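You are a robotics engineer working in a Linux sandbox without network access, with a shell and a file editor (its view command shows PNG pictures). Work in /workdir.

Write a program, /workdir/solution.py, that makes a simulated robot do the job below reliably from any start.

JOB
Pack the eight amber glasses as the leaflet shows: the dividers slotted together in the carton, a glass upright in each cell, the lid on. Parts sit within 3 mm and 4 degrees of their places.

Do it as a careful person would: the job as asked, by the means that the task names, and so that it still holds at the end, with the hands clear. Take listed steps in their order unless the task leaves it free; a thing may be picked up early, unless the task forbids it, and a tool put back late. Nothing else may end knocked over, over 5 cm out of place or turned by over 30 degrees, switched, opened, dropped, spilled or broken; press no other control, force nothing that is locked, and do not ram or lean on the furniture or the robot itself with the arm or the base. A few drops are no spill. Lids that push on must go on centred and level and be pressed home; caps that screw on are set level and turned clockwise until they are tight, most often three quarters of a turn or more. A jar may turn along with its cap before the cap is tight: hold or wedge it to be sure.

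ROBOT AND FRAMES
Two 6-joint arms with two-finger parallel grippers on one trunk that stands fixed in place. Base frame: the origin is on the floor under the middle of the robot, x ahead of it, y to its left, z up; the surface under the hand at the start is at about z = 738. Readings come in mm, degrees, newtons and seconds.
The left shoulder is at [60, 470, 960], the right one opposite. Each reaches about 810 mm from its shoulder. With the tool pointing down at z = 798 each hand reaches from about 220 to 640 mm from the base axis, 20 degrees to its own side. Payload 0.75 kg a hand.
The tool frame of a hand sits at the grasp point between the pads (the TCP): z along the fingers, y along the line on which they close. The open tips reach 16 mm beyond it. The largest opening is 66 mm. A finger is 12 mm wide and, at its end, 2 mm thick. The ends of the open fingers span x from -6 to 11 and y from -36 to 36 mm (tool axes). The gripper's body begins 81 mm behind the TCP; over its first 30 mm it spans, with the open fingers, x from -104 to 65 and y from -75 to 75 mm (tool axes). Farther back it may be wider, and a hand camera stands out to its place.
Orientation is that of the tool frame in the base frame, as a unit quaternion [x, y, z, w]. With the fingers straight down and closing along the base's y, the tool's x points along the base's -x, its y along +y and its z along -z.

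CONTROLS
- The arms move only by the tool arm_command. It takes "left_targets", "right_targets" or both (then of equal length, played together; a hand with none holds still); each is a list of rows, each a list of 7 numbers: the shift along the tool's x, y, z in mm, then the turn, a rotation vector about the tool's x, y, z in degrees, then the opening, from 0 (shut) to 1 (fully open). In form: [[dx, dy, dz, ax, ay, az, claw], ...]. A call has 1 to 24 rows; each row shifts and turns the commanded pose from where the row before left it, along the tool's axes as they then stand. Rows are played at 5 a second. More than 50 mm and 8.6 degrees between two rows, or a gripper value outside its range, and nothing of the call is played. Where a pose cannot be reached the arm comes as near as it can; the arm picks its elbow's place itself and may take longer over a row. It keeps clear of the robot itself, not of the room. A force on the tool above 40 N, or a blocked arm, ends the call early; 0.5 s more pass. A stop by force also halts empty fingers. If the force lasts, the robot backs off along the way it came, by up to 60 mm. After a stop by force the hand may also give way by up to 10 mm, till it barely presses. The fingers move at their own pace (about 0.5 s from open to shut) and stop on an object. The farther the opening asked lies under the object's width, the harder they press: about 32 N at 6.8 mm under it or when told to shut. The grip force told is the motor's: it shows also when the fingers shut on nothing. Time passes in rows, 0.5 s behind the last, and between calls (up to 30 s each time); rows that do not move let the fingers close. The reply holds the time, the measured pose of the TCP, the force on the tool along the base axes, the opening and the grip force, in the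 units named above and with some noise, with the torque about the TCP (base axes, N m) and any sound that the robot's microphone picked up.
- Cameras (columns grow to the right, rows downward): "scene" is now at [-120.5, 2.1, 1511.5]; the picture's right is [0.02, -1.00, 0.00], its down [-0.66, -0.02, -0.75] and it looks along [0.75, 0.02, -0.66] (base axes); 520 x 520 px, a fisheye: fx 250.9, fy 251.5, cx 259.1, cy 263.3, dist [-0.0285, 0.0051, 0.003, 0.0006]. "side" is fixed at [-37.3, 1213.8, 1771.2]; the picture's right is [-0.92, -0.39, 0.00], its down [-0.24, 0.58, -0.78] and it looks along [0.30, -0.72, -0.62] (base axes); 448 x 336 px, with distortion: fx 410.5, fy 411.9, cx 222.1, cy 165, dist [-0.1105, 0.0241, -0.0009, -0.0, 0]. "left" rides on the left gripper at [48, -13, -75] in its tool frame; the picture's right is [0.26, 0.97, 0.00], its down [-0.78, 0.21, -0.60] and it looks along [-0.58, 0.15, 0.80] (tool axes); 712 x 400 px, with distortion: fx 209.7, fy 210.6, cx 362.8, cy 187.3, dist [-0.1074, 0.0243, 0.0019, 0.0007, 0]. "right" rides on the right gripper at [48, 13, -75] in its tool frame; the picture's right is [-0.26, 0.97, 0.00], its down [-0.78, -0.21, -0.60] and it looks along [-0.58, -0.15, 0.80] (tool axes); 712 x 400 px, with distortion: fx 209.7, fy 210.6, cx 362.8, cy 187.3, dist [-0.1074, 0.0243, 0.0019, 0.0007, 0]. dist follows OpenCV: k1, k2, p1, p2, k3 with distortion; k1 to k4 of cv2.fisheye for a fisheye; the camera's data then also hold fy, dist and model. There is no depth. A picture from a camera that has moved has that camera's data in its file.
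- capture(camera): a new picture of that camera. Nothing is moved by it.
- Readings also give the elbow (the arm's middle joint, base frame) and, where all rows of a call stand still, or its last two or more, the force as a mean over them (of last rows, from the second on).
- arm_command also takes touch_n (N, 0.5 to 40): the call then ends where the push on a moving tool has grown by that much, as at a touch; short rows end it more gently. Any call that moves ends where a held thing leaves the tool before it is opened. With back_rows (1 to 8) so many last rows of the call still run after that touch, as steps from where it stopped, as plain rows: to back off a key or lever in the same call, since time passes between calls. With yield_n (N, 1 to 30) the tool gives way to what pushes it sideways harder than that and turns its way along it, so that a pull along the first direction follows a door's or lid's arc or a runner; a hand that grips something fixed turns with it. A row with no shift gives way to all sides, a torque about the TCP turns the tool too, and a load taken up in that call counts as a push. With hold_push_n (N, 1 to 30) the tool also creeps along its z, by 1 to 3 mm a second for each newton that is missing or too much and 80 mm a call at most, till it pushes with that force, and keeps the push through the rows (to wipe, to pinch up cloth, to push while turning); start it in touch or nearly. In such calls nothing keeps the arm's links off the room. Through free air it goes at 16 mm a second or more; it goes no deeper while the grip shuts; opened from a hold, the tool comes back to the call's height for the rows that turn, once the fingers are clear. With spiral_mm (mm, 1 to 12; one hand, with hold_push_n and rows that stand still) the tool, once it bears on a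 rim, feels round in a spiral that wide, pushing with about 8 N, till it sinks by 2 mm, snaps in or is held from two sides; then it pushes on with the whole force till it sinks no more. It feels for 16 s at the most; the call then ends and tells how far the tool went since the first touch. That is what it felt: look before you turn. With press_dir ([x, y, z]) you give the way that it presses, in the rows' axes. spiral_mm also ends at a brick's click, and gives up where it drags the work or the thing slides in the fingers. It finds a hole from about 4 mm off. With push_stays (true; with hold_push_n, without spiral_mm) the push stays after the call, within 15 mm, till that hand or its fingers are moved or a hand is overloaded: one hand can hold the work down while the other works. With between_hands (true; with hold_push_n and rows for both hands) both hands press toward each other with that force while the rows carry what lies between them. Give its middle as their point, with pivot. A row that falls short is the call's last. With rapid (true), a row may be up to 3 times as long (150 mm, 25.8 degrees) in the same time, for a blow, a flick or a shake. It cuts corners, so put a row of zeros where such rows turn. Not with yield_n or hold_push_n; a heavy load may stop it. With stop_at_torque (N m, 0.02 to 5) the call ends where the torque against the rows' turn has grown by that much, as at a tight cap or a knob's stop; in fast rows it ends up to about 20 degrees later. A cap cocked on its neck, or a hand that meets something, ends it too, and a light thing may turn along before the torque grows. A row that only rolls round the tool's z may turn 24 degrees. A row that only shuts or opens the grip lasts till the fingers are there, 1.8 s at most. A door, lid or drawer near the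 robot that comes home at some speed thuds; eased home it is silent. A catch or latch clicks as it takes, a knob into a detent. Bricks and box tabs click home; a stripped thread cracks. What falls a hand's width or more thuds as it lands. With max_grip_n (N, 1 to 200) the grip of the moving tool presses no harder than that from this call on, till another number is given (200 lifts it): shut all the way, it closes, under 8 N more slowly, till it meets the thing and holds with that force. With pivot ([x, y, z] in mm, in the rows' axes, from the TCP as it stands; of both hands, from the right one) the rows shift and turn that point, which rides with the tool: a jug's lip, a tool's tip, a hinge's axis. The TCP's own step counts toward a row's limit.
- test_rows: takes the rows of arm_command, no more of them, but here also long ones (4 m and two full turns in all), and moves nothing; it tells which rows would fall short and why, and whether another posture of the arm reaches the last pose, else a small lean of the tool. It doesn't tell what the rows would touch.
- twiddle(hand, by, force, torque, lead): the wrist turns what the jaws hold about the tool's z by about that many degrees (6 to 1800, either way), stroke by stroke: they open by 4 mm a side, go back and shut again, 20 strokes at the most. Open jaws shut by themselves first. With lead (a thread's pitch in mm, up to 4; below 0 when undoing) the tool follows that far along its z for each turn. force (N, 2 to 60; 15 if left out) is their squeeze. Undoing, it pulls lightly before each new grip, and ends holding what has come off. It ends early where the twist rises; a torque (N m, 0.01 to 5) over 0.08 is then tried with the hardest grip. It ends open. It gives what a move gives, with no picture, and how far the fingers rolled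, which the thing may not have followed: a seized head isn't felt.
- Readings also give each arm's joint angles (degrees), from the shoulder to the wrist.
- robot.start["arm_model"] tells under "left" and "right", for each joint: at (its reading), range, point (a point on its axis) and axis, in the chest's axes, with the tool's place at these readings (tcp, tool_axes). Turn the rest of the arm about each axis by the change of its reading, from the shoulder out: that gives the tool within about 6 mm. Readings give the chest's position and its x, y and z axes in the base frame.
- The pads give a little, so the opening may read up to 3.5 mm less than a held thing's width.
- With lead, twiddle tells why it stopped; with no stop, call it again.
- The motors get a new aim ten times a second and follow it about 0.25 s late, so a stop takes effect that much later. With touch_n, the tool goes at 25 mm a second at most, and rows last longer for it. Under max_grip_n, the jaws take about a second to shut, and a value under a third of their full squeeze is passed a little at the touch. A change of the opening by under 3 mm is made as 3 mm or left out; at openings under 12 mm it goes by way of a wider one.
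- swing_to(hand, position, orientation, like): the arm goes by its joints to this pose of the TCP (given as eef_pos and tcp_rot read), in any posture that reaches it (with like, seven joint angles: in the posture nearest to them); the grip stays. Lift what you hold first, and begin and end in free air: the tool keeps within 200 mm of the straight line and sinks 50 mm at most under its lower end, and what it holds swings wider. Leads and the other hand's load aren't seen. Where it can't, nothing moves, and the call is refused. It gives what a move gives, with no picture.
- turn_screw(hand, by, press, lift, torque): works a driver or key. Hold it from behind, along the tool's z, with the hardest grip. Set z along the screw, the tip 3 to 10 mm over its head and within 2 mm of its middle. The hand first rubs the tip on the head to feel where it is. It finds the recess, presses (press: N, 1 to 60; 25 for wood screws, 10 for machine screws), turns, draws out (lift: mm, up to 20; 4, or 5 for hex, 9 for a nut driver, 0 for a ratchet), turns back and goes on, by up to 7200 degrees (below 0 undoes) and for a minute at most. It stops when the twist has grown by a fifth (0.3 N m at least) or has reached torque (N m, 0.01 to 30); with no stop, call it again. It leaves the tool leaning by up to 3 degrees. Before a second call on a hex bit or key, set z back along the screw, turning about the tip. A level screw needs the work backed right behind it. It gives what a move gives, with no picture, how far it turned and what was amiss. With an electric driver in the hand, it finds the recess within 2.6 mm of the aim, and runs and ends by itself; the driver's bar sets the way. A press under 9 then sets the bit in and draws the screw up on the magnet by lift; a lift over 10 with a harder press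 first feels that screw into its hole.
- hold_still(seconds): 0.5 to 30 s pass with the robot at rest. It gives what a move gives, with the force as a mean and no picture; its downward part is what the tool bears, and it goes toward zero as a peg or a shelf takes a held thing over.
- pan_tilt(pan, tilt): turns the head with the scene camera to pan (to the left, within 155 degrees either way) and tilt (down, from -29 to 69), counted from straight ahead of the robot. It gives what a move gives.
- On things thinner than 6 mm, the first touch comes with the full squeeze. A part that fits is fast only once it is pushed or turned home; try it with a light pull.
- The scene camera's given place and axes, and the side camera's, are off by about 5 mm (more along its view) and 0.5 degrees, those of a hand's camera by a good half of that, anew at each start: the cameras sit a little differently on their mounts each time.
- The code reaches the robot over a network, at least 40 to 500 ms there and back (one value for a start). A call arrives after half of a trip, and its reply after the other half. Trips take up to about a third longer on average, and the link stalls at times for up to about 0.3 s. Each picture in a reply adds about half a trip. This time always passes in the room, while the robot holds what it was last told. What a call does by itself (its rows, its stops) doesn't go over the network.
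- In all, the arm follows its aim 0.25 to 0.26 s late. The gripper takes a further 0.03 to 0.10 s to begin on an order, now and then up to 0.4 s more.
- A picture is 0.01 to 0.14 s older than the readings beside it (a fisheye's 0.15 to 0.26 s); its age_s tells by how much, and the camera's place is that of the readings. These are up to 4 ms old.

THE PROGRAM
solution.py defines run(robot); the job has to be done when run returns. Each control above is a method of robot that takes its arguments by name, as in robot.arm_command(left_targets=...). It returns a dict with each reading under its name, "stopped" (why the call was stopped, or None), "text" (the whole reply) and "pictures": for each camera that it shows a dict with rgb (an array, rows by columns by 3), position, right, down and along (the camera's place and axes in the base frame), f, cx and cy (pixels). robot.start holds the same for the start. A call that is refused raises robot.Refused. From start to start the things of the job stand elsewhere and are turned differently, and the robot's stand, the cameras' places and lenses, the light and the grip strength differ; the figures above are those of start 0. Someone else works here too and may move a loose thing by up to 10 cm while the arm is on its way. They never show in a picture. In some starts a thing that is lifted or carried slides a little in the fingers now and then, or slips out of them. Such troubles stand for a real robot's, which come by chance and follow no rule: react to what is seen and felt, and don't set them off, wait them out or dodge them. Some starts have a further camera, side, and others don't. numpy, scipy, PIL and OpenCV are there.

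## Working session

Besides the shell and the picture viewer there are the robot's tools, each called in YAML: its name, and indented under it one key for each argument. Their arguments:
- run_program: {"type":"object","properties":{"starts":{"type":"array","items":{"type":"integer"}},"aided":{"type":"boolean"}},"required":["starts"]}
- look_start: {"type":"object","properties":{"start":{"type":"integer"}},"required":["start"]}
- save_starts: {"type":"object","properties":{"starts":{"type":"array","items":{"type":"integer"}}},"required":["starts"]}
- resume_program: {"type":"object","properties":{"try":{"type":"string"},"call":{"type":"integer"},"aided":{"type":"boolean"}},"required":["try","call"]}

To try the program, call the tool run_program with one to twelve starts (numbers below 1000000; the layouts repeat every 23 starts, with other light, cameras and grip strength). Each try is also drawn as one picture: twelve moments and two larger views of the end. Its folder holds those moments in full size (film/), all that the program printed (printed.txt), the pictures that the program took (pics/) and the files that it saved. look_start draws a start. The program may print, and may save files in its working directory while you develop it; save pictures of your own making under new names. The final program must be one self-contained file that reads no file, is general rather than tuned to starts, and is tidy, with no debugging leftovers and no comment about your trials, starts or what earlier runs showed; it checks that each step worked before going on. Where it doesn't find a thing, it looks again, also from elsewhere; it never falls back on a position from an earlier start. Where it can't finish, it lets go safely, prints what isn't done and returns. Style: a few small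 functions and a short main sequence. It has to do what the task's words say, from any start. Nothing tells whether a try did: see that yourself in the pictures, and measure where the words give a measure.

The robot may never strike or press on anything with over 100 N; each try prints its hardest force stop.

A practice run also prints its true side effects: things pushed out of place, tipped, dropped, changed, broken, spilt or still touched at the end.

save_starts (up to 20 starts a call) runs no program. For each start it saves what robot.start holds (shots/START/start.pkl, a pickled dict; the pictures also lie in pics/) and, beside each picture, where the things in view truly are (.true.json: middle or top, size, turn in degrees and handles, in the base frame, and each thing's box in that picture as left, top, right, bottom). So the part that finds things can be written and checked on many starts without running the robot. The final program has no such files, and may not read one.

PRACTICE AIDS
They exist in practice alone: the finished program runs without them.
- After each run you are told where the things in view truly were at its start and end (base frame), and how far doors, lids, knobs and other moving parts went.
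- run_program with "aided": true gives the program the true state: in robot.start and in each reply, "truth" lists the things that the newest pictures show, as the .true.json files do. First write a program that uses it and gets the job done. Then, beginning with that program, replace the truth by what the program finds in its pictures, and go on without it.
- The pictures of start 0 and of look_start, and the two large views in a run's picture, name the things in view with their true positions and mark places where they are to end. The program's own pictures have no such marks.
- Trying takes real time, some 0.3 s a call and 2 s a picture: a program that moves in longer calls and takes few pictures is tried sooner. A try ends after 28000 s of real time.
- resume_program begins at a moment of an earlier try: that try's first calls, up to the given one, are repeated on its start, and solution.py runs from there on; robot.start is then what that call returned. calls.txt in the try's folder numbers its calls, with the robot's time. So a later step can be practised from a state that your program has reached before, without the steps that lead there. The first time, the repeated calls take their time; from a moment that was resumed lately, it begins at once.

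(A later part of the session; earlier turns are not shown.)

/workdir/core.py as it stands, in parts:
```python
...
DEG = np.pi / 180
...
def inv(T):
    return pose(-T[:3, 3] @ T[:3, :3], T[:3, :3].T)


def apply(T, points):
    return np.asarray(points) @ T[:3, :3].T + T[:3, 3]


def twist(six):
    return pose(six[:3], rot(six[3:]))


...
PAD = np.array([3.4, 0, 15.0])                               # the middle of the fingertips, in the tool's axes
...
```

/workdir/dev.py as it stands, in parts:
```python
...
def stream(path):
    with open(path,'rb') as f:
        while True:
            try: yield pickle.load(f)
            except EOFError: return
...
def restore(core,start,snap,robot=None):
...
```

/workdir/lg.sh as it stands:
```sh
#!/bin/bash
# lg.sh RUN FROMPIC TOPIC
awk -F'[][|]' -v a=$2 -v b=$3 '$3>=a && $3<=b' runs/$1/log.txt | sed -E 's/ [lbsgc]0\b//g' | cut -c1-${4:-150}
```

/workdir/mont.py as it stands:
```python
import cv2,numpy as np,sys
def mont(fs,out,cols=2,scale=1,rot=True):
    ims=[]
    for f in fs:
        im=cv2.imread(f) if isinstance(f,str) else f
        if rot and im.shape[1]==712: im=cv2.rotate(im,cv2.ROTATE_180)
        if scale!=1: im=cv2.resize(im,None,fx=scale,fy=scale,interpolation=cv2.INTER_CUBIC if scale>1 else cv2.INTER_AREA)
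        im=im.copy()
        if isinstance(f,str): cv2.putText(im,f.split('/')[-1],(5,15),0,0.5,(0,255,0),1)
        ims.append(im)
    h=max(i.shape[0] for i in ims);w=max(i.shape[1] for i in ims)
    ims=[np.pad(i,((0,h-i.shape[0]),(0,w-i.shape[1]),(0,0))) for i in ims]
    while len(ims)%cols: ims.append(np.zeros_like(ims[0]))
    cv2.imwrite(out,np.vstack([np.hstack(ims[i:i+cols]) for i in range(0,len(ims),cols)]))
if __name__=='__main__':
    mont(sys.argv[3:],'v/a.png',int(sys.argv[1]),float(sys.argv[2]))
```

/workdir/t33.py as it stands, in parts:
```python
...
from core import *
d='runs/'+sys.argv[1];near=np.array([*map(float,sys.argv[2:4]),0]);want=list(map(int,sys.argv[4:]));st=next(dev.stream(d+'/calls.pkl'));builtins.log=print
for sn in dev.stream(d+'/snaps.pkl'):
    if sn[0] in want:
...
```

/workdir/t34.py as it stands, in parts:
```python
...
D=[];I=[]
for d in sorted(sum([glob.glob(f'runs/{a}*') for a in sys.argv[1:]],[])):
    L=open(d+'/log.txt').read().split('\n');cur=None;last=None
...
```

run_program:
  starts: [207,208,210,211,213,214,216,219,231,232,233,234]
  aided: true

```text
start 207: the program ran to its end; ended at 1069 s after 522 calls; force stops 0; side effects: none; picture: runs/025_start207/film.png
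truly, at the start (base frame, mm): glassware carton middle [524.0, -47.0, 762.0], turned 43.0 degrees; long divider middle [499.0, -314.0, 766.0], turned -7.0 degrees; short divider middle [510.0, -219.0, 766.0], turned -7.0 degrees; short divider middle [507.0, -251.0, 766.0], turned -7.0 degrees; short divider middle [503.0, -282.0, 766.0], turned -7.0 degrees; amber glass middle [485.0, 138.0, 772.0], turned 116.0 degrees; amber glass middle [330.0, 23.0, 772.0], turned -141.0 degrees; amber glass middle [607.0, 210.0, 772.0], turned -29.0 degrees; amber glass middle [745.0, 312.0, 772.0], turned 116.0 degrees; amber glass middle [626.0, 137.0, 772.0], turned -178.0 degrees; amber glass middle [489.0, 318.0, 772.0], turned -159.0 degrees; amber glass middle [398.0, 318.0, 772.0], turned 17.0 degrees; amber glass middle [635.0, 302.0, 772.0], turned -64.0 degrees; carton lid middle [499.0, -464.0, 777.0], turned -178.0 degrees; letter o block middle [449.0, 618.0, 761.0], turned -93.0 degrees; letter f block middle [447.0, 538.0, 761.0], turned -94.0 degrees
truly, at the end (base frame, mm): glassware carton middle [318.0, -59.0, 762.0], turned 89.0 degrees; long divider middle [318.0, -58.0, 762.0], turned 89.0 degrees; short divider middle [318.0, -58.0, 762.0], turned -1.0 degrees; short divider middle [319.0, 2.0, 762.0], turned -1.0 degrees; short divider middle [317.0, -118.0, 762.0], turned 0.0 degrees; amber glass middle [347.0, -29.0, 776.0], turned 105.0 degrees; amber glass middle [286.0, -29.0, 776.0], turned -122.0 degrees; amber glass middle [287.0, -148.0, 776.0], turned -70.0 degrees; amber glass middle [349.0, -89.0, 776.0], turned 96.0 degrees; amber glass middle [347.0, -149.0, 776.0], turned -179.0 degrees; amber glass middle [347.0, 31.0, 776.0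], turned 160.0 degrees; amber glass middle [288.0, 32.0, 776.0], turned -5.0 degrees; amber glass middle [287.0, -88.0, 776.0], turned -74.0 degrees; carton lid middle [319.0, -58.0, 805.0], turned -90.0 degrees; arrow block middle [446.0, 458.0, 761.0], turned -87.0 degrees; letter f block middle [447.0, 538.0, 761.0], turned -94.0 degrees
The glasses are packed.

start 208: the program ran to its end; ended at 1269 s after 482 calls; force stops 0; side effects: none; picture: runs/025_start208/film.png
truly, at the start (base frame, mm): glassware carton middle [423.0, -113.0, 767.0], turned 30.0 degrees; long divider middle [614.0, -373.0, 771.0], turned -2.0 degrees; short divider middle [617.0, -277.0, 771.0], turned -2.0 degrees; short divider middle [616.0, -309.0, 771.0], turned -2.0 degrees; short divider middle [615.0, -341.0, 771.0], turned -2.0 degrees; amber glass middle [647.0, -51.0, 777.0], turned -177.0 degrees; amber glass middle [643.0, 296.0, 777.0], turned 158.0 degrees; amber glass middle [615.0, 123.0, 777.0], turned -139.0 degrees; amber glass middle [466.0, 239.0, 777.0], turned 114.0 degrees; amber glass middle [394.0, 149.0, 777.0], turned -8.0 degrees; amber glass middle [447.0, 77.0, 777.0], turned -177.0 degrees; amber glass middle [616.0, -149.0, 777.0], turned -52.0 degrees; amber glass middle [579.0, 234.0, 777.0], turned 1.0 degrees; carton lid middle [687.0, -498.0, 782.0], turned -2.0 degrees; arrow block middle [465.0, 367.0, 766.0], turned -82.0 degrees; letter f block middle [461.0, 447.0, 766.0], turned -90.0 degrees
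truly, at the end (base frame, mm): glassware carton middle [425.0, -113.0, 767.0], turned 30.0 degrees; long divider middle [425.0, -114.0, 767.0], turned 30.0 degrees; short divider middle [425.0, -114.0, 767.0], turned 120.0 degrees; short divider middle [373.0, -144.0, 767.0], turned 121.0 degrees; short divider middle [477.0, -83.0, 767.0], turned 120.0 degrees; amber glass middle [519.0, -93.0, 781.0], turned 123.0 degrees; amber glass middle [414.0, -153.0, 781.0], turned 178.0 degrees; amber glass middle [465.0, -124.0, 781.0], turned 171.0 degrees; amber glass middle [437.0, -73.0, 781.0], turned 65.0 degrees; amber glass middle [332.0, -132.0, 781.0], turned -94.0 degrees; amber glass middle [363.0, -184.0, 781.0], turned 133.0 degrees; amber glass middle [385.0, -102.0, 781.0], turned -2.0 degrees; amber glass middle [488.0, -41.0, 781.0], turned -28.0 degrees; carton lid middle [426.0, -111.0, 810.0], turned 30.0 degrees; letter f block middle [461.0, 447.0, 766.0], turned -90.0 degrees; letter o block middle [457.0, 527.0, 766.0], turned -88.0 degrees
Trying again: a part is not where it should be.
The glasses are packed.

start 210: the program ran to its end; ended at 1008 s after 477 calls; force stops 0; side effects: none; picture: runs/025_start210/film.png
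truly, at the start (base frame, mm): glassware carton middle [500.0, -50.0, 766.0], turned -96.0 degrees; long divider middle [502.0, -376.0, 770.0], turned -3.0 degrees; short divider middle [507.0, -281.0, 770.0], turned -3.0 degrees; short divider middle [505.0, -313.0, 770.0], turned -3.0 degrees; short divider middle [504.0, -344.0, 770.0], turned -3.0 degrees; amber glass middle [614.0, -43.0, 776.0], turned 88.0 degrees; amber glass middle [540.0, 186.0, 776.0], turned 125.0 degrees; amber glass middle [663.0, 25.0, 776.0], turned 81.0 degrees; amber glass middle [664.0, 142.0, 776.0], turned -92.0 degrees; amber glass middle [673.0, -170.0, 776.0], turned 138.0 degrees; amber glass middle [424.0, 369.0, 776.0], turned -74.0 degrees; amber glass middle [372.0, -110.0, 776.0], turned 108.0 degrees; amber glass middle [566.0, 293.0, 776.0], turned 29.0 degrees; carton lid middle [539.0, -564.0, 781.0], turned -82.0 degrees; slotted block middle [504.0, -329.0, 747.0], turned -3.0 degrees
truly, at the end (base frame, mm): glassware carton middle [321.0, -22.0, 766.0], turned -90.0 degrees; long divider middle [321.0, -20.0, 766.0], turned 97.0 degrees; short divider middle [320.0, -20.0, 766.0], turned 1.0 degrees; short divider middle [538.0, -102.0, 738.0], turned 173.0 degrees; short divider middle [503.0, -346.0, 770.0], turned -3.0 degrees; amber glass middle [614.0, -43.0, 776.0], turned 88.0 degrees; amber glass middle [540.0, 186.0, 776.0], turned 125.0 degrees; amber glass middle [663.0, 25.0, 776.0], turned 81.0 degrees; amber glass middle [664.0, 142.0, 776.0], turned -92.0 degrees; amber glass middle [673.0, -170.0, 776.0], turned 138.0 degrees; amber glass middle [424.0, 369.0, 776.0], turned -74.0 degrees; amber glass middle [344.0, 175.0, 776.0], turned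 58.0 degrees; amber glass middle [566.0, 293.0, 776.0], turned 29.0 degrees; carton lid middle [539.0, -564.0, 781.0], turned -82.0 degrees; arrow block middle [508.0, 413.0, 765.0], turned -92.0 degrees; letter f block middle [517.0, 493.0, 765.0], turned -99.0 degrees
Trying again: a part keeps catching on its way in.
Trying again: a part is not where it should be.
Trying again: a part is not where it should be.
Trying again: a part is not where it should be.
Stopping: a part is not where it should be.
Not done: the short dividers, the glasses, the lid.

start 211: the program ran to its end; ended at 1193 s after 560 calls; force stops 0; side effects: none; picture: runs/025_start211/film.png
truly, at the start (base frame, mm): glassware carton middle [494.0, 40.0, 762.0], turned -84.0 degrees; long divider middle [526.0, -219.0, 766.0], turned 7.0 degrees; short divider middle [514.0, -124.0, 766.0], turned 7.0 degrees; short divider middle [518.0, -156.0, 766.0], turned 7.0 degrees; short divider middle [522.0, -187.0, 766.0], turned 7.0 degrees; amber glass middle [314.0, 296.0, 772.0], turned 63.0 degrees; amber glass middle [491.0, 232.0, 772.0], turned -10.0 degrees; amber glass middle [615.0, 430.0, 772.0], turned 128.0 degrees; amber glass middle [624.0, 172.0, 772.0], turned 174.0 degrees; amber glass middle [292.0, 45.0, 772.0], turned -80.0 degrees; amber glass middle [343.0, 449.0, 772.0], turned -117.0 degrees; amber glass middle [605.0, 334.0, 772.0], turned 22.0 degrees; amber glass middle [615.0, 65.0, 772.0], turned -93.0 degrees; carton lid middle [606.0, -359.0, 777.0], turned 32.0 degrees; slotted block middle [520.0, -172.0, 743.0], turned 7.0 degrees
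truly, at the end (base frame, mm): glassware carton middle [310.0, -61.0, 762.0], turned -90.0 degrees; long divider middle [310.0, -60.0, 762.0], turned 90.0 degrees; short divider middle [310.0, -60.0, 762.0], turned 0.0 degrees; short divider middle [310.0, -120.0, 762.0], turned 0.0 degrees; short divider middle [309.0, 0.0, 762.0], turned 1.0 degrees; amber glass middle [280.0, -30.0, 776.0], turned 43.0 degrees; amber glass middle [279.0, -151.0, 776.0], turned -94.0 degrees; amber glass middle [340.0, -30.0, 776.0], turned 82.0 degrees; amber glass middle [340.0, 30.0, 776.0], turned 155.0 degrees; amber glass middle [279.0, -91.0, 776.0], turned 38.0 degrees; amber glass middle [280.0, 30.0, 776.0], turned -167.0 degrees; amber glass middle [339.0, -89.0, 776.0], turned -21.0 degrees; amber glass middle [339.0, -151.0, 776.0], turned -123.0 degrees; carton lid middle [311.0, -60.0, 805.0], turned 90.0 degrees; arrow block middle [389.0, 532.0, 761.0], turned -79.0 degrees; letter f block middle [380.0, 611.0, 761.0], turned -87.0 degrees
Trying again: the left arm was stopped: stopped in row 5 (left hand): the held thing left the tool; the commanded pose is now the measured one.
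Trying again: the left arm was stopped: stopped in row 4 (left hand): the held thing left the tool; the commanded pose is now the measured one.
The glasses are packed.

start 213: the program ran to its end; ended at 1235 s after 559 calls; force stops 0; side effects: none; picture: runs/025_start213/film.png
truly, at the start (base frame, mm): glassware carton middle [483.0, -11.0, 773.0], turned -90.0 degrees; long divider middle [471.0, -288.0, 777.0], turned -2.0 degrees; short divider middle [474.0, -192.0, 777.0], turned -2.0 degrees; short divider middle [473.0, -224.0, 777.0], turned -2.0 degrees; short divider middle [472.0, -256.0, 777.0], turned -2.0 degrees; amber glass middle [339.0, -54.0, 783.0], turned 68.0 degrees; amber glass middle [706.0, 318.0, 783.0], turned -124.0 degrees; amber glass middle [322.0, 263.0, 783.0], turned -78.0 degrees; amber glass middle [454.0, 160.0, 783.0], turned -13.0 degrees; amber glass middle [575.0, 191.0, 783.0], turned 39.0 degrees; amber glass middle [678.0, 126.0, 783.0], turned 31.0 degrees; amber glass middle [607.0, -36.0, 783.0], turned -52.0 degrees; amber glass middle [386.0, 335.0, 783.0], turned -33.0 degrees; carton lid middle [529.0, -468.0, 788.0], turned -153.0 degrees; slotted block middle [472.0, -240.0, 754.0], turned -2.0 degrees; arrow block middle [430.0, 489.0, 772.0], turned -85.0 degrees
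truly, at the end (base frame, mm): glassware carton middle [316.0, -39.0, 773.0], turned -91.0 degrees; long divider middle [316.0, -38.0, 773.0], turned 89.0 degrees; short divider middle [316.0, -38.0, 773.0], turned -1.0 degrees; short divider middle [315.0, -98.0, 773.0], turned 0.0 degrees; short divider middle [317.0, 22.0, 773.0], turned 0.0 degrees; amber glass middle [285.0, -70.0, 787.0], turned 88.0 degrees; amber glass middle [345.0, -69.0, 787.0], turned -175.0 degrees; amber glass middle [286.0, 52.0, 787.0], turned -88.0 degrees; amber glass middle [345.0, -9.0, 787.0], turned -24.0 degrees; amber glass middle [348.0, 50.0, 787.0], turned 9.0 degrees; amber glass middle [344.0, -130.0, 787.0], turned -1.0 degrees; amber glass middle [285.0, -129.0, 787.0], turned 89.0 degrees; amber glass middle [285.0, -9.0, 787.0], turned -54.0 degrees; carton lid middle [316.0, -38.0, 816.0], turned -91.0 degrees; arrow block middle [430.0, 489.0, 772.0], turned -85.0 degrees; letter f block middle [429.0, 569.0, 772.0], turned -93.0 degrees
Trying again: a part is not where it should be.
The glasses are packed.

start 214: the program ran to its end; ended at 1074 s after 497 calls; force stops 0; side effects: none; picture: runs/025_start214/film.png
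truly, at the start (base frame, mm): glassware carton middle [380.0, -138.0, 779.0], turned 101.0 degrees; long divider middle [603.0, -229.0, 783.0], turned 33.0 degrees; short divider middle [552.0, -148.0, 783.0], turned 33.0 degrees; short divider middle [569.0, -175.0, 783.0], turned 33.0 degrees; short divider middle [586.0, -202.0, 783.0], turned 33.0 degrees; amber glass middle [512.0, 309.0, 789.0], turned -158.0 degrees; amber glass middle [493.0, 157.0, 789.0], turned 71.0 degrees; amber glass middle [535.0, 235.0, 789.0], turned 83.0 degrees; amber glass middle [275.0, 217.0, 789.0], turned 149.0 degrees; amber glass middle [577.0, 164.0, 789.0], turned -90.0 degrees; amber glass middle [442.0, 61.0, 789.0], turned -59.0 degrees; amber glass middle [675.0, 250.0, 789.0], turned 81.0 degrees; amber glass middle [559.0, -8.0, 789.0], turned -5.0 degrees; carton lid middle [476.0, -450.0, 794.0], turned 9.0 degrees; slotted block middle [577.0, -188.0, 760.0], turned 33.0 degrees
truly, at the end (base frame, mm): glassware carton middle [384.0, -136.0, 779.0], turned 100.0 degrees; long divider middle [384.0, -136.0, 779.0], turned 100.0 degrees; short divider middle [384.0, -136.0, 779.0], turned 10.0 degrees; short divider middle [374.0, -76.0, 779.0], turned 11.0 degrees; short divider middle [394.0, -195.0, 779.0], turned 10.0 degrees; amber glass middle [338.0, -51.0, 793.0], turned 172.0 degrees; amber glass middle [358.0, -170.0, 793.0], turned 1.0 degrees; amber glass middle [349.0, -111.0, 793.0], turned 74.0 degrees; amber glass middle [429.0, -219.0, 793.0], turned 19.0 degrees; amber glass middle [398.0, -41.0, 793.0], turned -117.0 degrees; amber glass middle [370.0, -230.0, 793.0], turned -139.0 degrees; amber glass middle [418.0, -160.0, 793.0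], turned 92.0 degrees; amber glass middle [407.0, -101.0, 793.0], turned 5.0 degrees; carton lid middle [385.0, -134.0, 822.0], turned 100.0 degrees; arrow block middle [391.0, 502.0, 778.0], turned -81.0 degrees; letter f block middle [385.0, 582.0, 778.0], turned -89.0 degrees
The glasses are packed.

start 216: the program ran to its end; ended at 1166 s after 546 calls; force stops 0; side effects: none; picture: runs/025_start216/film.png
truly, at the start (base frame, mm): glassware carton middle [581.0, -108.0, 776.0], turned -168.0 degrees; long divider middle [547.0, -328.0, 780.0], turned 2.0 degrees; short divider middle [544.0, -232.0, 780.0], turned 2.0 degrees; short divider middle [545.0, -264.0, 780.0], turned 2.0 degrees; short divider middle [546.0, -296.0, 780.0], turned 2.0 degrees; amber glass middle [425.0, 359.0, 787.0], turned 17.0 degrees; amber glass middle [504.0, 123.0, 787.0], turned -37.0 degrees; amber glass middle [722.0, 292.0, 787.0], turned -125.0 degrees; amber glass middle [552.0, 26.0, 787.0], turned -91.0 degrees; amber glass middle [565.0, 282.0, 787.0], turned -154.0 degrees; amber glass middle [627.0, 194.0, 787.0], turned -118.0 degrees; amber glass middle [645.0, 105.0, 787.0], turned 88.0 degrees; amber glass middle [324.0, 72.0, 787.0], turned 50.0 degrees; carton lid middle [468.0, -527.0, 791.0], turned 52.0 degrees; arrow block middle [448.0, 445.0, 775.0], turned -83.0 degrees
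truly, at the end (base frame, mm): glassware carton middle [309.0, -106.0, 776.0], turned -87.0 degrees; long divider middle [308.0, -106.0, 776.0], turned 93.0 degrees; short divider middle [308.0, -106.0, 776.0], turned 2.0 degrees; short divider middle [305.0, -46.0, 776.0], turned 2.0 degrees; short divider middle [311.0, -166.0, 776.0], turned 3.0 degrees; amber glass middle [278.0, -77.0, 791.0], turned 0.0 degrees; amber glass middle [338.0, -73.0, 791.0], turned -57.0 degrees; amber glass middle [342.0, -194.0, 791.0], turned -142.0 degrees; amber glass middle [275.0, -18.0, 791.0], turned -153.0 degrees; amber glass middle [280.0, -137.0, 791.0], turned 130.0 degrees; amber glass middle [334.0, -14.0, 791.0], turned -141.0 degrees; amber glass middle [340.0, -136.0, 791.0], turned 71.0 degrees; amber glass middle [282.0, -196.0, 791.0], turned -56.0 degrees; carton lid middle [310.0, -106.0, 819.0], turned 93.0 degrees; arrow block middle [448.0, 445.0, 775.0], turned -83.0 degrees; letter f block middle [445.0, 525.0, 775.0], turned -91.0 degrees
Trying again: the left arm was stopped: stopped in row 5 (left hand): the held thing left the tool; the commanded pose is now the measured one.
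The glasses are packed.

start 219: the program ran to its end; ended at 1427 s after 616 calls; force stops 3, the hardest at 47 N; side effects: cell lid is still touched; picture: runs/025_start219/film.png
truly, at the start (base frame, mm): glassware carton middle [508.0, -178.0, 761.0], turned -174.0 degrees; long divider middle [449.0, -429.0, 765.0], turned 6.0 degrees; short divider middle [439.0, -333.0, 765.0], turned 6.0 degrees; short divider middle [442.0, -365.0, 765.0], turned 6.0 degrees; short divider middle [446.0, -397.0, 765.0], turned 6.0 degrees; amber glass middle [566.0, 193.0, 771.0], turned 28.0 degrees; amber glass middle [345.0, 300.0, 771.0], turned -151.0 degrees; amber glass middle [508.0, 284.0, 771.0], turned -171.0 degrees; amber glass middle [714.0, 161.0, 771.0], turned 165.0 degrees; amber glass middle [490.0, 113.0, 771.0], turned -99.0 degrees; amber glass middle [296.0, 12.0, 771.0], turned 91.0 degrees; amber glass middle [442.0, 215.0, 771.0], turned 11.0 degrees; amber glass middle [368.0, -60.0, 771.0], turned 48.0 degrees; carton lid middle [530.0, -575.0, 776.0], turned 162.0 degrees; slotted block middle [444.0, -381.0, 742.0], turned 6.0 degrees; arrow block middle [415.0, 366.0, 760.0], turned -84.0 degrees
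truly, at the end (base frame, mm): glassware carton middle [306.0, -62.0, 761.0], turned -90.0 degrees; long divider middle [306.0, -60.0, 761.0], turned 90.0 degrees; short divider middle [306.0, -61.0, 761.0], turned 0.0 degrees; short divider middle [306.0, -1.0, 761.0], turned 0.0 degrees; short divider middle [306.0, -120.0, 761.0], turned 0.0 degrees; amber glass middle [336.0, -94.0, 775.0], turned -12.0 degrees; amber glass middle [277.0, 29.0, 775.0], turned -171.0 degrees; amber glass middle [275.0, -151.0, 775.0], turned 99.0 degrees; amber glass middle [334.0, -23.0, 776.0], turned 42.0 degrees; amber glass middle [329.0, -155.0, 777.0], turned -167.0 degrees; amber glass middle [276.0, -32.0, 775.0], turned 101.0 degrees; amber glass middle [276.0, -91.0, 775.0], turned -20.0 degrees; amber glass middle [337.0, 28.0, 775.0], turned 46.0 degrees; carton lid middle [410.0, -109.0, 821.0], turned 180.0 degrees; slotted block middle [443.0, -382.0, 742.0], turned 6.0 degrees; letter f block middle [413.0, 446.0, 760.0], turned -92.0 degrees
Trying again: a part is not where it should be.
Trying again: a part is not where it should be.
Trying again: a part is not where it should be.
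Trying again: a part is not where it should be.
Trying again: a part is not where it should be.
Stopping: a part is not where it should be.
Not done: the lid.

start 231: the program ran to its end; ended at 1118 s after 505 calls; force stops 0; side effects: none; picture: runs/025_start231/film.png
truly, at the start (base frame, mm): glassware carton middle [423.0, -113.0, 776.0], turned 30.0 degrees; long divider middle [614.0, -373.0, 780.0], turned -2.0 degrees; short divider middle [617.0, -277.0, 780.0], turned -2.0 degrees; short divider middle [616.0, -309.0, 780.0], turned -2.0 degrees; short divider middle [615.0, -341.0, 780.0], turned -2.0 degrees; amber glass middle [647.0, -51.0, 786.0], turned -177.0 degrees; amber glass middle [643.0, 296.0, 786.0], turned 158.0 degrees; amber glass middle [615.0, 123.0, 786.0], turned -139.0 degrees; amber glass middle [466.0, 239.0, 786.0], turned 114.0 degrees; amber glass middle [394.0, 149.0, 786.0], turned -8.0 degrees; amber glass middle [447.0, 77.0, 786.0], turned -177.0 degrees; amber glass middle [616.0, -149.0, 786.0], turned -52.0 degrees; amber glass middle [579.0, 234.0, 786.0], turned 1.0 degrees; carton lid middle [687.0, -498.0, 791.0], turned -2.0 degrees; arrow block middle [465.0, 367.0, 775.0], turned -82.0 degrees; letter f block middle [461.0, 447.0, 775.0], turned -90.0 degrees
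truly, at the end (base frame, mm): glassware carton middle [427.0, -114.0, 776.0], turned 30.0 degrees; long divider middle [427.0, -115.0, 776.0], turned 30.0 degrees; short divider middle [375.0, -144.0, 776.0], turned 120.0 degrees; short divider middle [479.0, -84.0, 776.0], turned 120.0 degrees; short divider middle [427.0, -114.0, 776.0], turned -60.0 degrees; amber glass middle [439.0, -74.0, 790.0], turned 113.0 degrees; amber glass middle [415.0, -156.0, 790.0], turned 177.0 degrees; amber glass middle [468.0, -127.0, 790.0], turned 167.0 degrees; amber glass middle [333.0, -134.0, 790.0], turned 56.0 degrees; amber glass middle [521.0, -95.0, 790.0], turned -69.0 degrees; amber glass middle [385.0, -103.0, 790.0], turned -157.0 degrees; amber glass middle [363.0, -184.0, 790.0], turned -103.0 degrees; amber glass middle [490.0, -44.0, 790.0], turned 42.0 degrees; carton lid middle [428.0, -114.0, 819.0], turned 30.0 degrees; letter f block middle [461.0, 447.0, 775.0], turned -90.0 degrees; letter o block middle [457.0, 527.0, 775.0], turned -88.0 degrees
The glasses are packed.

start 232: the program ran to its end; ended at 1090 s after 494 calls; force stops 0; side effects: none; picture: runs/025_start232/film.png
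truly, at the start (base frame, mm): glassware carton middle [382.0, -92.0, 778.0], turned -3.0 degrees; long divider middle [498.0, -323.0, 782.0], turned -2.0 degrees; short divider middle [502.0, -227.0, 782.0], turned -2.0 degrees; short divider middle [500.0, -259.0, 782.0], turned -2.0 degrees; short divider middle [499.0, -291.0, 782.0], turned -2.0 degrees; amber glass middle [604.0, 301.0, 788.0], turned -55.0 degrees; amber glass middle [619.0, -76.0, 788.0], turned -179.0 degrees; amber glass middle [364.0, 395.0, 788.0], turned 148.0 degrees; amber glass middle [363.0, 252.0, 788.0], turned -138.0 degrees; amber glass middle [650.0, 215.0, 788.0], turned -85.0 degrees; amber glass middle [545.0, 68.0, 788.0], turned -156.0 degrees; amber glass middle [287.0, 88.0, 788.0], turned 105.0 degrees; amber glass middle [521.0, 258.0, 788.0], turned -25.0 degrees; carton lid middle [553.0, -520.0, 793.0], turned -48.0 degrees; arrow block middle [457.0, 453.0, 777.0], turned -90.0 degrees; slotted block middle [500.0, -275.0, 759.0], turned -2.0 degrees
truly, at the end (base frame, mm): glassware carton middle [384.0, -91.0, 778.0], turned -3.0 degrees; long divider middle [384.0, -91.0, 778.0], turned -3.0 degrees; short divider middle [383.0, -91.0, 778.0], turned 87.0 degrees; short divider middle [443.0, -95.0, 778.0], turned 87.0 degrees; short divider middle [324.0, -88.0, 778.0], turned 87.0 degrees; amber glass middle [351.0, -119.0, 792.0], turned -98.0 degrees; amber glass middle [292.0, -117.0, 792.0], turned 117.0 degrees; amber glass middle [296.0, -56.0, 792.0], turned 115.0 degrees; amber glass middle [356.0, -60.0, 792.0], turned 157.0 degrees; amber glass middle [472.0, -127.0, 792.0], turned -159.0 degrees; amber glass middle [413.0, -123.0, 792.0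], turned 170.0 degrees; amber glass middle [415.0, -63.0, 792.0], turned 62.0 degrees; amber glass middle [474.0, -67.0, 792.0], turned 1.0 degrees; carton lid middle [383.0, -90.0, 821.0], turned -3.0 degrees; arrow block middle [457.0, 453.0, 777.0], turned -90.0 degrees; letter f block middle [463.0, 533.0, 777.0], turned -97.0 degrees
The glasses are packed.

start 233: the program ran to its end; ended at 1486 s after 624 calls; force stops 0; side effects: none; picture: runs/025_start233/film.png
truly, at the start (base frame, mm): glassware carton middle [500.0, -50.0, 770.0], turned -96.0 degrees; long divider middle [502.0, -376.0, 774.0], turned -3.0 degrees; short divider middle [507.0, -281.0, 774.0], turned -3.0 degrees; short divider middle [505.0, -313.0, 774.0], turned -3.0 degrees; short divider middle [504.0, -344.0, 774.0], turned -3.0 degrees; amber glass middle [614.0, -43.0, 780.0], turned 88.0 degrees; amber glass middle [540.0, 186.0, 780.0], turned 125.0 degrees; amber glass middle [663.0, 25.0, 780.0], turned 81.0 degrees; amber glass middle [664.0, 142.0, 780.0], turned -92.0 degrees; amber glass middle [673.0, -170.0, 780.0], turned 138.0 degrees; amber glass middle [424.0, 369.0, 780.0], turned -74.0 degrees; amber glass middle [372.0, -110.0, 780.0], turned 108.0 degrees; amber glass middle [566.0, 293.0, 780.0], turned 29.0 degrees; carton lid middle [539.0, -564.0, 785.0], turned -82.0 degrees; arrow block middle [508.0, 413.0, 769.0], turned -92.0 degrees
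truly, at the end (base frame, mm): glassware carton middle [310.0, -57.0, 770.0], turned -90.0 degrees; long divider middle [310.0, -57.0, 770.0], turned 90.0 degrees; short divider middle [310.0, -57.0, 770.0], turned 0.0 degrees; short divider middle [310.0, 3.0, 770.0], turned 0.0 degrees; short divider middle [309.0, -117.0, 770.0], turned 0.0 degrees; amber glass middle [279.0, -86.0, 784.0], turned 28.0 degrees; amber glass middle [339.0, -86.0, 784.0], turned 104.0 degrees; amber glass middle [278.0, 33.0, 784.0], turned -11.0 degrees; amber glass middle [339.0, -148.0, 784.0], turned -132.0 degrees; amber glass middle [341.0, 34.0, 784.0], turned -142.0 degrees; amber glass middle [278.0, -27.0, 784.0], turned 179.0 degrees; amber glass middle [280.0, -147.0, 784.0], turned 98.0 degrees; amber glass middle [338.0, -27.0, 784.0], turned -2.0 degrees; carton lid middle [310.0, -56.0, 813.0], turned 90.0 degrees; arrow block middle [508.0, 413.0, 769.0], turned -92.0 degrees; letter f block middle [517.0, 493.0, 769.0], turned -99.0 degrees
The glasses are packed.

start 234: the program ran to its end; ended at 1590 s after 728 calls; force stops 0; side effects: none; picture: runs/025_start234/film.png
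truly, at the start (base frame, mm): glassware carton middle [494.0, 40.0, 765.0], turned -84.0 degrees; long divider middle [526.0, -219.0, 769.0], turned 7.0 degrees; short divider middle [514.0, -124.0, 769.0], turned 7.0 degrees; short divider middle [518.0, -156.0, 769.0], turned 7.0 degrees; short divider middle [522.0, -187.0, 769.0], turned 7.0 degrees; amber glass middle [314.0, 296.0, 775.0], turned 63.0 degrees; amber glass middle [491.0, 232.0, 775.0], turned -10.0 degrees; amber glass middle [615.0, 430.0, 775.0], turned 128.0 degrees; amber glass middle [624.0, 172.0, 775.0], turned 174.0 degrees; amber glass middle [292.0, 45.0, 775.0], turned -80.0 degrees; amber glass middle [343.0, 449.0, 775.0], turned -117.0 degrees; amber glass middle [605.0, 334.0, 775.0], turned 22.0 degrees; amber glass middle [615.0, 65.0, 775.0], turned -93.0 degrees; carton lid middle [606.0, -359.0, 780.0], turned 32.0 degrees; slotted block middle [520.0, -172.0, 746.0], turned 7.0 degrees
truly, at the end (base frame, mm): glassware carton middle [313.0, -57.0, 765.0], turned -90.0 degrees; long divider middle [312.0, -57.0, 765.0], turned 90.0 degrees; short divider middle [313.0, -57.0, 765.0], turned 0.0 degrees; short divider middle [313.0, -117.0, 765.0], turned 0.0 degrees; short divider middle [312.0, 3.0, 765.0], turned 0.0 degrees; amber glass middle [341.0, 34.0, 779.0], turned 36.0 degrees; amber glass middle [283.0, -86.0, 779.0], turned 93.0 degrees; amber glass middle [343.0, -87.0, 779.0], turned 68.0 degrees; amber glass middle [281.0, 33.0, 779.0], turned 90.0 degrees; amber glass middle [342.0, -26.0, 779.0], turned -70.0 degrees; amber glass middle [283.0, -148.0, 779.0], turned 111.0 degrees; amber glass middle [282.0, -27.0, 779.0], turned -104.0 degrees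; amber glass middle [344.0, -147.0, 779.0], turned -126.0 degrees; carton lid middle [314.0, -56.0, 808.0], turned 90.0 degrees; arrow block middle [389.0, 532.0, 764.0], turned -79.0 degrees; letter f block middle [380.0, 611.0, 764.0], turned -87.0 degrees
Trying again: the left arm was stopped: stopped in row 4 (left hand): the held thing left the tool; the commanded pose is now the measured one.
Trying again: the left arm was stopped: stopped in row 8 (left hand): the held thing left the tool; the commanded pose is now the measured one.
Trying again: the left arm was stopped: stopped in row 5 (left hand): the held thing left the tool; the commanded pose is now the measured one.
The glasses are packed.
```

```bash
cd /workdir; for s in 210 219; do echo == $s; grep -E "CARRY|TROUBLE|gone|END|TEXT" runs/025_start$s/log.txt | sed -E 's/== CARRY //; s/cost [0-9.]+ //' | tail -n 16 | cut -c1-150; done; for s in 211 216 234; do echo == $s;  grep -E "CARRY|TROUBLE|grip " runs/025_start$s/log.txt | grep -B2 -A1 TROUBLE | cut -c1-100; done
```

```text
== 210
[97|31] END [.4 -.4 -.2 0 0 -.1] TRUE [-1 -1 0.] 0
[109|36] short right slant 10 [509.9 -282.9] [313.1 -60.6]
[143|48] END [-.6 .7 -.4 .1 0 -.4] TRUE [0 -1 0.] 0
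[144|49] short right slant 10 [507.4 -315] [313.8 -.2]
[200|71] END [-2.3 -10.3 0 0 0 .4] TRUE [1 -1 0.] 0
[201|72] short right slant 10 [330.9 -.6] [320.7 1.8]
[322|112] TROUBLE a part keeps catching on its way in
[326|113] short right slant 8 [329.5 1.2] [315.5 2.8]
[332|115] TROUBLE a part is not where it should be
[336|116] short right slant 8 [314.6 1.7] [314.8 3.2]
[437|158] TROUBLE a part is not where it should be
[441|159] short right slant 8 [322.7 39.5] [324.4 35.4]
[446|161] TROUBLE a part is not where it should be
[450|162] short right slant 8 [325 36.4] [324.9 35.7]
[455|164] TROUBLE a part is not where it should be
[458|164] short right slant 8 [324.3 35.6] [490 -105.]
== 219
[481|176] lid right slant 0 [543.1 -567.4] [315.7 -57]
[499|182] TROUBLE a part is not where it should be
[508|185] lid right slant 1 [277.5 -450.4] [315.7 -56.6]
[521|191] TROUBLE a part is not where it should be
[530|194] lid right slant 1 [275.7 -447.6] [315.6 -57.2]
[545|200] TROUBLE a part is not where it should be
[554|203] lid right slant 1 [276 -449.4] [315.9 -56.9]
[570|209] TROUBLE a part is not where it should be
[579|212] lid right slant 1 [275.7 -449.5] [316 -56.9]
[591|218] TROUBLE a part is not where it should be
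[594|218] lid right slant 1 [314.9 -57.8] [420 -35.]
[600|220] TEXT ['stopped in row 12 (right hand): the force on the tool passed its limit at 44 N (the readings are from after the stop); the commanded 
[602|220] lid right slant 1 [443.3 -27.3] [420 -70.]
[608|222] TEXT ['stopped in row 14 (right hand): the force on the tool passed its limit at 44 N (the readings are from after the stop); the commanded 
[610|222] lid right slant 1 [436.4 -55.5] [420 -105.]
[616|224] TEXT ['stopped in row 13 (right hand): the force on the tool passed its limit at 47 N (the readings are from after the stop); the commanded 
== 211
[16|6] == CARRY glass left cost .8 slant 0 [297.9 49.4] [350 175.]
[22|8] grip 41.7
[24|8] TROUBLE the left arm was stopped: stopped in row 5 (left hand): the held thing left the tool;
[33|11] == CARRY glass left cost 4.8 slant 59 [322.8 82.5] [315 175.]
--
[272|95] == CARRY glass left cost 1.6 slant 20 [611.1 339.6] [344.2 -89.2]
[279|97] grip 39.9
[280|97] TROUBLE the left arm was stopped: stopped in row 4 (left hand): the held thing left the too
[289|100] == CARRY glass left cost 1.7 slant 20 [604 332.7] [344.3 -89.3]
== 216
[274|106] == CARRY glass left cost 2.0 slant 28 [554.6 28.9] [338.9 -73.2]
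[282|108] grip 41.8
[284|108] TROUBLE the left arm was stopped: stopped in row 5 (left hand): the held thing left the to
[293|111] == CARRY glass left cost 1.7 slant 20 [504.4 125.9] [338.8 -73.2]
== 234
[251|92] == CARRY glass left cost 1.7 slant 20 [610.5 334.2] [346.9 -87.8]
[258|94] grip 40.2
[260|94] TROUBLE the left arm was stopped: stopped in row 4 (left hand): the held thing left the too
[269|97] == CARRY glass left cost 1.7 slant 20 [619.6 433] [346.8 -87.7]
--
[325|115] == CARRY glass left cost 1.3 slant 10 [496 232.8] [346.7 -26.9]
[333|117] grip 41.7
[335|117] TROUBLE the left arm was stopped: stopped in row 8 (left hand): the held thing left the to
[344|120] == CARRY glass left cost 1.4 slant 10 [351.4 176.9] [346.9 -26.7]
--
[404|142] == CARRY glass left cost 2.2 slant 28 [628.7 172.6] [287.5 -147.2]
[411|144] grip 40.6
[413|144] TROUBLE the left arm was stopped: stopped in row 5 (left hand): the held thing left the to
[422|147] == CARRY glass left cost 2.7 slant 28 [347.4 450.9] [287.5 -147.3]
```

```bash
cd /workdir && ./lg.sh 025_start210 49 78 185 | grep -v settle; echo; ./lg.sh 025_start219 176 191 160 | grep -v settle
```

```text
[144|49] == CARRY short right cost 2.3 slant 10 [507.4 -315] [313.8 -.2]
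[148|50]  see l75 block 52 e76,59 [-.1 -.2 0 0 0 .1] s42 short 26 e43,26 [-.1 -.2 0 -.3 0 -.1]
[150|51]  see l77 block 46 e70,53 [-.1 0 0 0 0 .1] s59 short 46 e67,50 [-.1 0 0 0 0 0]
[152|51] at [.3 -1 .2 -.1 .1 -.1]
[153|51] grip 2.9
[159|53]  see carton 46/62 e161,127,129 long 36/59 e138,99,106 [-.1 .1 0 0 0 0] short 17/66 e98,59,66 [.3 -1.9 .4 -4.8 .2 -.5] s67 g41
[159|53] offset [.7 .8 143.2 0 4.9 -.6]
[164|55]  see carton 49/52 e154,114,121 long 51/61 e140,94,108 [0 0 0 0 0 -0.] short 20/48 e83,53,51 [-.3 .2 0 -.1 .9 0] s60 g43
[164|55] offset [-.1 .3 60.7 1 .2 .2]
[167|57]  see carton 52/52 e156,121,120 long 57/41 e138,108,105 [-.1 0 0 0 0 0] short 18/41 e65,34,55 [-.1 .1 .6 0 -.1 0] s57 g45
[167|57] offset [-.7 -.5 47 .2 -.1 0]
[170|59]  see carton 51/53 e158,124,124 long 53/41 e143,106,111 [.1 .1 -.1 0 -.1 .1] short 36/26 e63,33,54 [-.6 -.3 -2.4 -.3 -.2 .1] s55 g74 g42
[170|59] offset [.7 -.2 20 -.6 -.3 0]
[176|61]  see carton 47/53 e151,83,121 long 49/45 e129,97,104 [.1 -.4 0 0 0 -.1] short 31/50 e97,67,61 [-.5 .1 1.5 .2 .6 -.2] s57 g41
[176|61] offset [-.4 1.6 62 .8 -.3 -.2]
[181|63]  see carton 51/53 e160,126,125 long 66/48 e149,104,112 [.1 -.1 0 0 0 0] short 21/48 e85,49,59 [1.3 0 .6 .1 -.4 -.1] s58 g42
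[181|63] offset [-.3 -1.4 61.9 -.1 0 -.1]
[187|65]  see carton 50/51 e153,123,122 long 56/40 e133,99,105 [.1 -.1 0 0 0 0] short 19/51 e85,62,48 [.1 .1 0 0 0 0] s60 g41
[187|65] offset [-.1 .6 60.6 0 0 .1]
[190|67]  see carton 52/50 e158,124,126 long 60/32 e132,97,108 [.1 -.1 0 0 0 0] short 19/41 e65,-1,64 [.5 .1 .9 0 -.6 0] s49 g42
[190|67] offset [.2 -.4 48.1 -.7 0 .1]
[193|69]  see carton 52/56 e165,132,132 long 53/45 e144,108,110 [-.2 .2 0 0 0 -.1] short SLID 34/37 e56,58,12 [-2.9 .2 .7 -.2 -1.2 .4] s40 g77 g41
[193|69] offset [.6 2.4 18.3 -1.5 0 .5]
[195|69] down [10.3 -2.3 10.9 -1.3 -2.4 .4]
[200|71]  see c46 c55 l50 l41 short SLID 23/30 e-27,30,44 [.1 .9 -.5 -2.1 -.1 9.8] s56 g43
[200|71] END [-2.3 -10.3 0 0 0 .4] TRUE [1 -1 0.] 0
[201|72] == CARRY short right cost 3.1 slant 10 [330.9 -.6] [320.7 1.8]
[206|73]  see carton 75 e114,97 l34 short 30 e47,41 [0 1.2 5.6 0 -1.5 8.7] s45
[208|74]  see carton 77 e119,102 l43 short SLID 61 e68,70 [-.5 .5 1 .6 -1.6 .3] s64 g71
[214|74] at [.4 -1.6 -.5 .2 .1 0]
[215|74] grip 2.9
[220|76]  see carton 76/47 e181,147,147 long 36/42 e127,89,93 [0 -.5 0 0 0 .2] short 13/53 e51,48,45 [-4.5 -.5 -5.6 .4 2.6 .5] s52
[220|76] offset [-3.6 6.9 129.1 3 .2 .6]
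[224|78]  see carton 73/43 e173,140,140 long 42/41 e128,94,94 [.1 0 0 0 0 0] short 33/37 e79,45,57 [1.5 2 -2.8 4.1 -.9 -.3] s58
[224|78] offset [2.6 -.9 58.1 -.9 -4.2 -.3]

[481|176] == CARRY lid right cost .9 slant 0 [543.1 -567.4] [315.7 -57]
[484|177]  see lid 78 e106,90 [.4 .3 0 0 0 0]
[486|178]  see lid 75 e106,89 [0 0 0 0 0 0.]
[489|178] at [.3 -1.1 -.5 -.1 -.2 -.1]
[490|178] grip 15.4
[496|180]  see carton 0/24 e29,-3,-3 lid 79/46 e181,143,146 [.3 -.8 .4 -.3 -.5 -.1] l19
[496|180] offset [1 -1.3 81.7 -.5 -.5 -.1]
[499|182]  see carton SLID 0/34 e-1,11,11 [.2 -13.1 0 0 0 .3] lid 80/57 e195,156,163 [0 0 0 0 0 0.]
[499|182] TROUBLE a part is not where it should be
[503|183] locate carton [] 
[506|184]  see
[506|184] locate carton [1.6, .94] [311.6 -55.1 730.9 0 0 90.1]
[508|185]  see l79
[508|185] locate carton [1.49] [319.5 -55.1 730.9 0 0 90]
[508|185] == CARRY lid right cost .5 slant 1 [277.5 -450.4] [315.7 -56.6]
[514|187]  see carton 0/23 e28,-6,-6 lid 80/41 e176,136,142 [.2 -.1 0 0 0 0] l26
[514|187] offset [.8 1.6 81.1 -.1 0 0]
[518|189]  see carton 0/19 e10,7,7 lid 81/56 e195,158,157 [-.2 0 0 0 0 0]
[518|189] offset [.3 -.8 40.4 .1 -.1 0]
[521|191]  see carton SLID 0/32 e-1,9,9 [.4 -10 0 0 0 .4] lid 81/78 e216,180,181 [.2 -.1 -.2 -.1 0 .1]
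[521|191] TROUBLE a part is not where it should be
```

```bash
cd /workdir && export OPENBLAS_NUM_THREADS=1 && cat > dg.py <<'E'
"""dg.py RUN cols x0 y0 x1 y1 scale pics: crops of the overlays (coordinates in 712x400)."""
import sys,cv2
from mont import mont
cols,x0,y0,x1,y1=map(int,sys.argv[2:7]);k=float(sys.argv[7]);ims=[]
for n in sys.argv[8:]:
    im=cv2.imread(f'runs/{sys.argv[1]}/dbg/{int(n):03d}.jpg')[2*y0:2*y1,2*x0:2*x1];im=cv2.resize(im,None,fx=k/2,fy=k/2,interpolation=cv2.INTER_AREA);cv2.putText(im,n,(5,18),0,.6,(0,255,255),1);ims.append(im)
mont(ims,'v/a.png',cols,1,False)
E
python3 dg.py 025_start219 2 150 130 560 400 1.7 180 182 189 191
```

```text
(no output)
```

View /workdir/v/a.png

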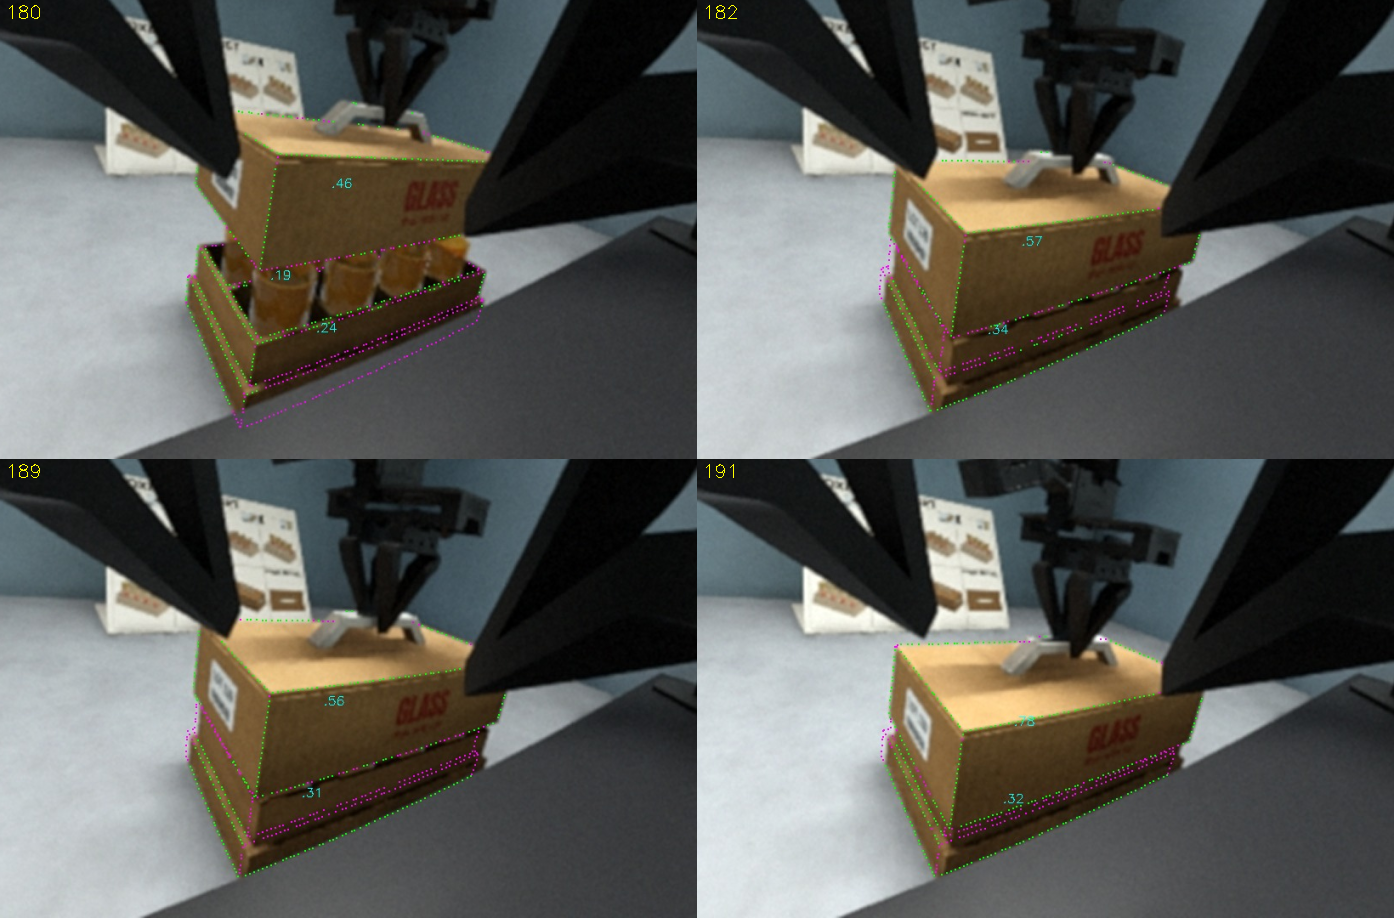

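```bash
cd /workdir && export OPENBLAS_NUM_THREADS=1 && python3 dg.py 025_start210 3 220 150 520 400 1.6 52 54 58 53 55 59
```

```text
(no output)
```

View /workdir/v/a.png

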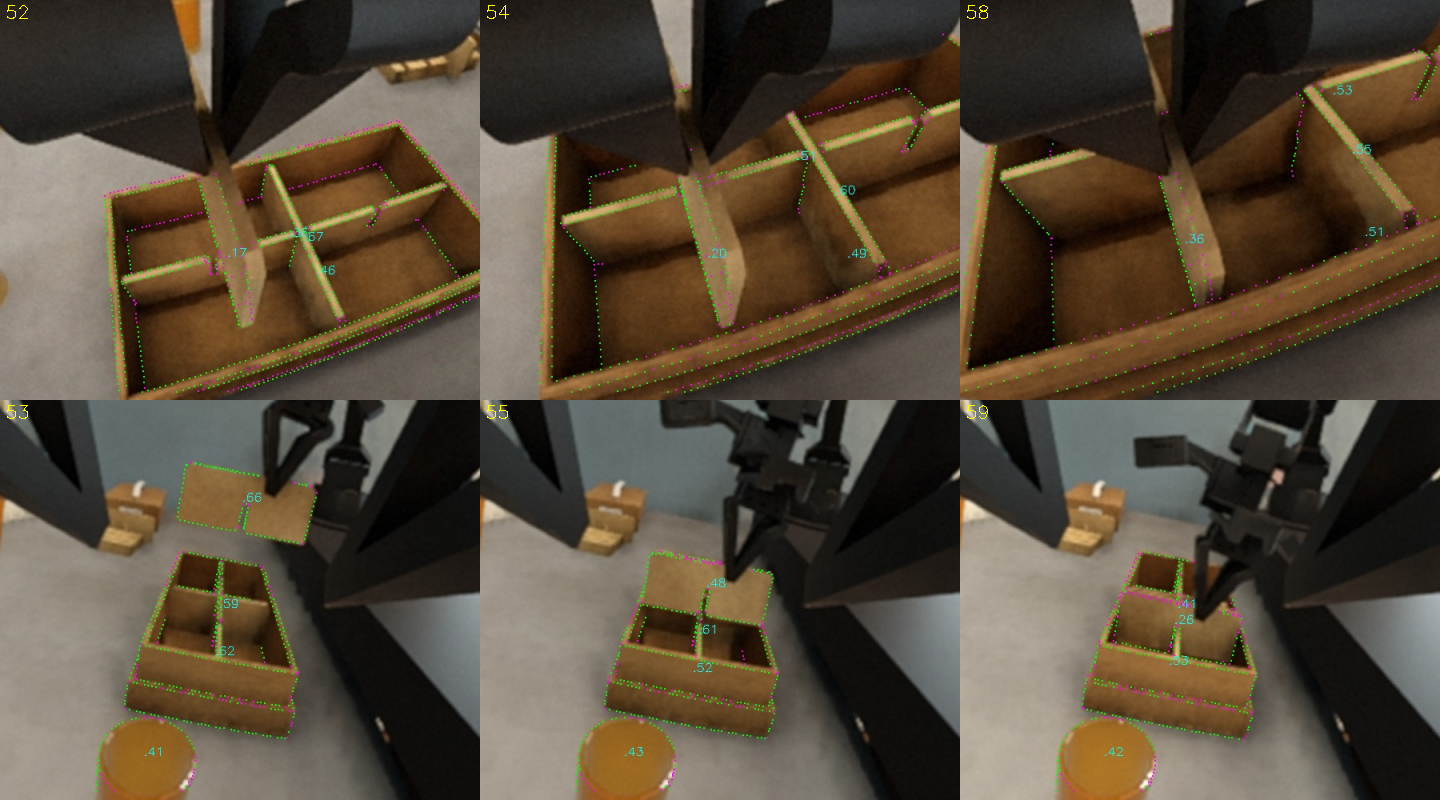

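```bash
cd /workdir && export OPENBLAS_NUM_THREADS=1 && cat > t35.py <<'E'
"""In-hand pose of dividers: at the grip and at the second stop (y at pad, tilt about the part's x, yaw)."""
import sys,glob,core,dev,builtins
from core import *
A=[]
for d in sorted(sum([glob.glob(f'runs/{a}*') for a in sys.argv[1:]],[])):
    st=next(dev.stream(d+'/calls.pkl'));b=None;R={}
    for sn in dev.stream(d+'/snaps.pkl'):
        if sn[0]>100: break
        if b is None: b=dev.restore(core,st,sn)[0];F=b.belief.frames
        s=sn[4]
        for k,t in enumerate(b.dividers):
            a,p,l=s['frames'][F.index(t)]
            if p==F.index(b.arms[0].tool):
                L=a@twist(s['x'][t.index]);n=L[1,:3];sg=np.sign(n[1]);R.setdefault(k,[]).append([-apply(inv(L),PAD)[1]*sg,n[2]/DEG,n[0]*sg/DEG])
    if len(R)==4:
        r=np.array([[*R[k][0],*R[k][4]] for k in range(4)]);A.append(r)
        if abs(r[:,4]).max()>1.3: print(d[-12:],r[:,3:].T.round(1).tolist())
A=np.array(A);np.set_printoptions(precision=2)
print('mean',A.mean((0,1)),'sd',A.std((0,1)),'\nwithin',(A-A.mean(1,keepdims=True)).std((0,1))*1.15,'change',(A[...,3:]-A[...,:3]).std((0,1)),'robust',np.median(abs(A-A.mean((0,1))),(0,1))*1.48)
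E
python3 t35.py 024 025
```

```text
024_start230 [[2.5, 2.7, 0.0, 0.0], [4.3, 4.3, -0.0, 0.1], [-0.6, -0.5, -0.2, -0.2]]
mean [ 0.09 -0.02 -0.01  0.06  0.15 -0.17] sd [0.52 0.12 0.17 0.4  0.63 0.15] 
within [0.54 0.12 0.17 0.33 0.52 0.12] change [0.63 0.63 0.2 ] robust [0.54 0.12 0.18 0.1  0.16 0.15]
```

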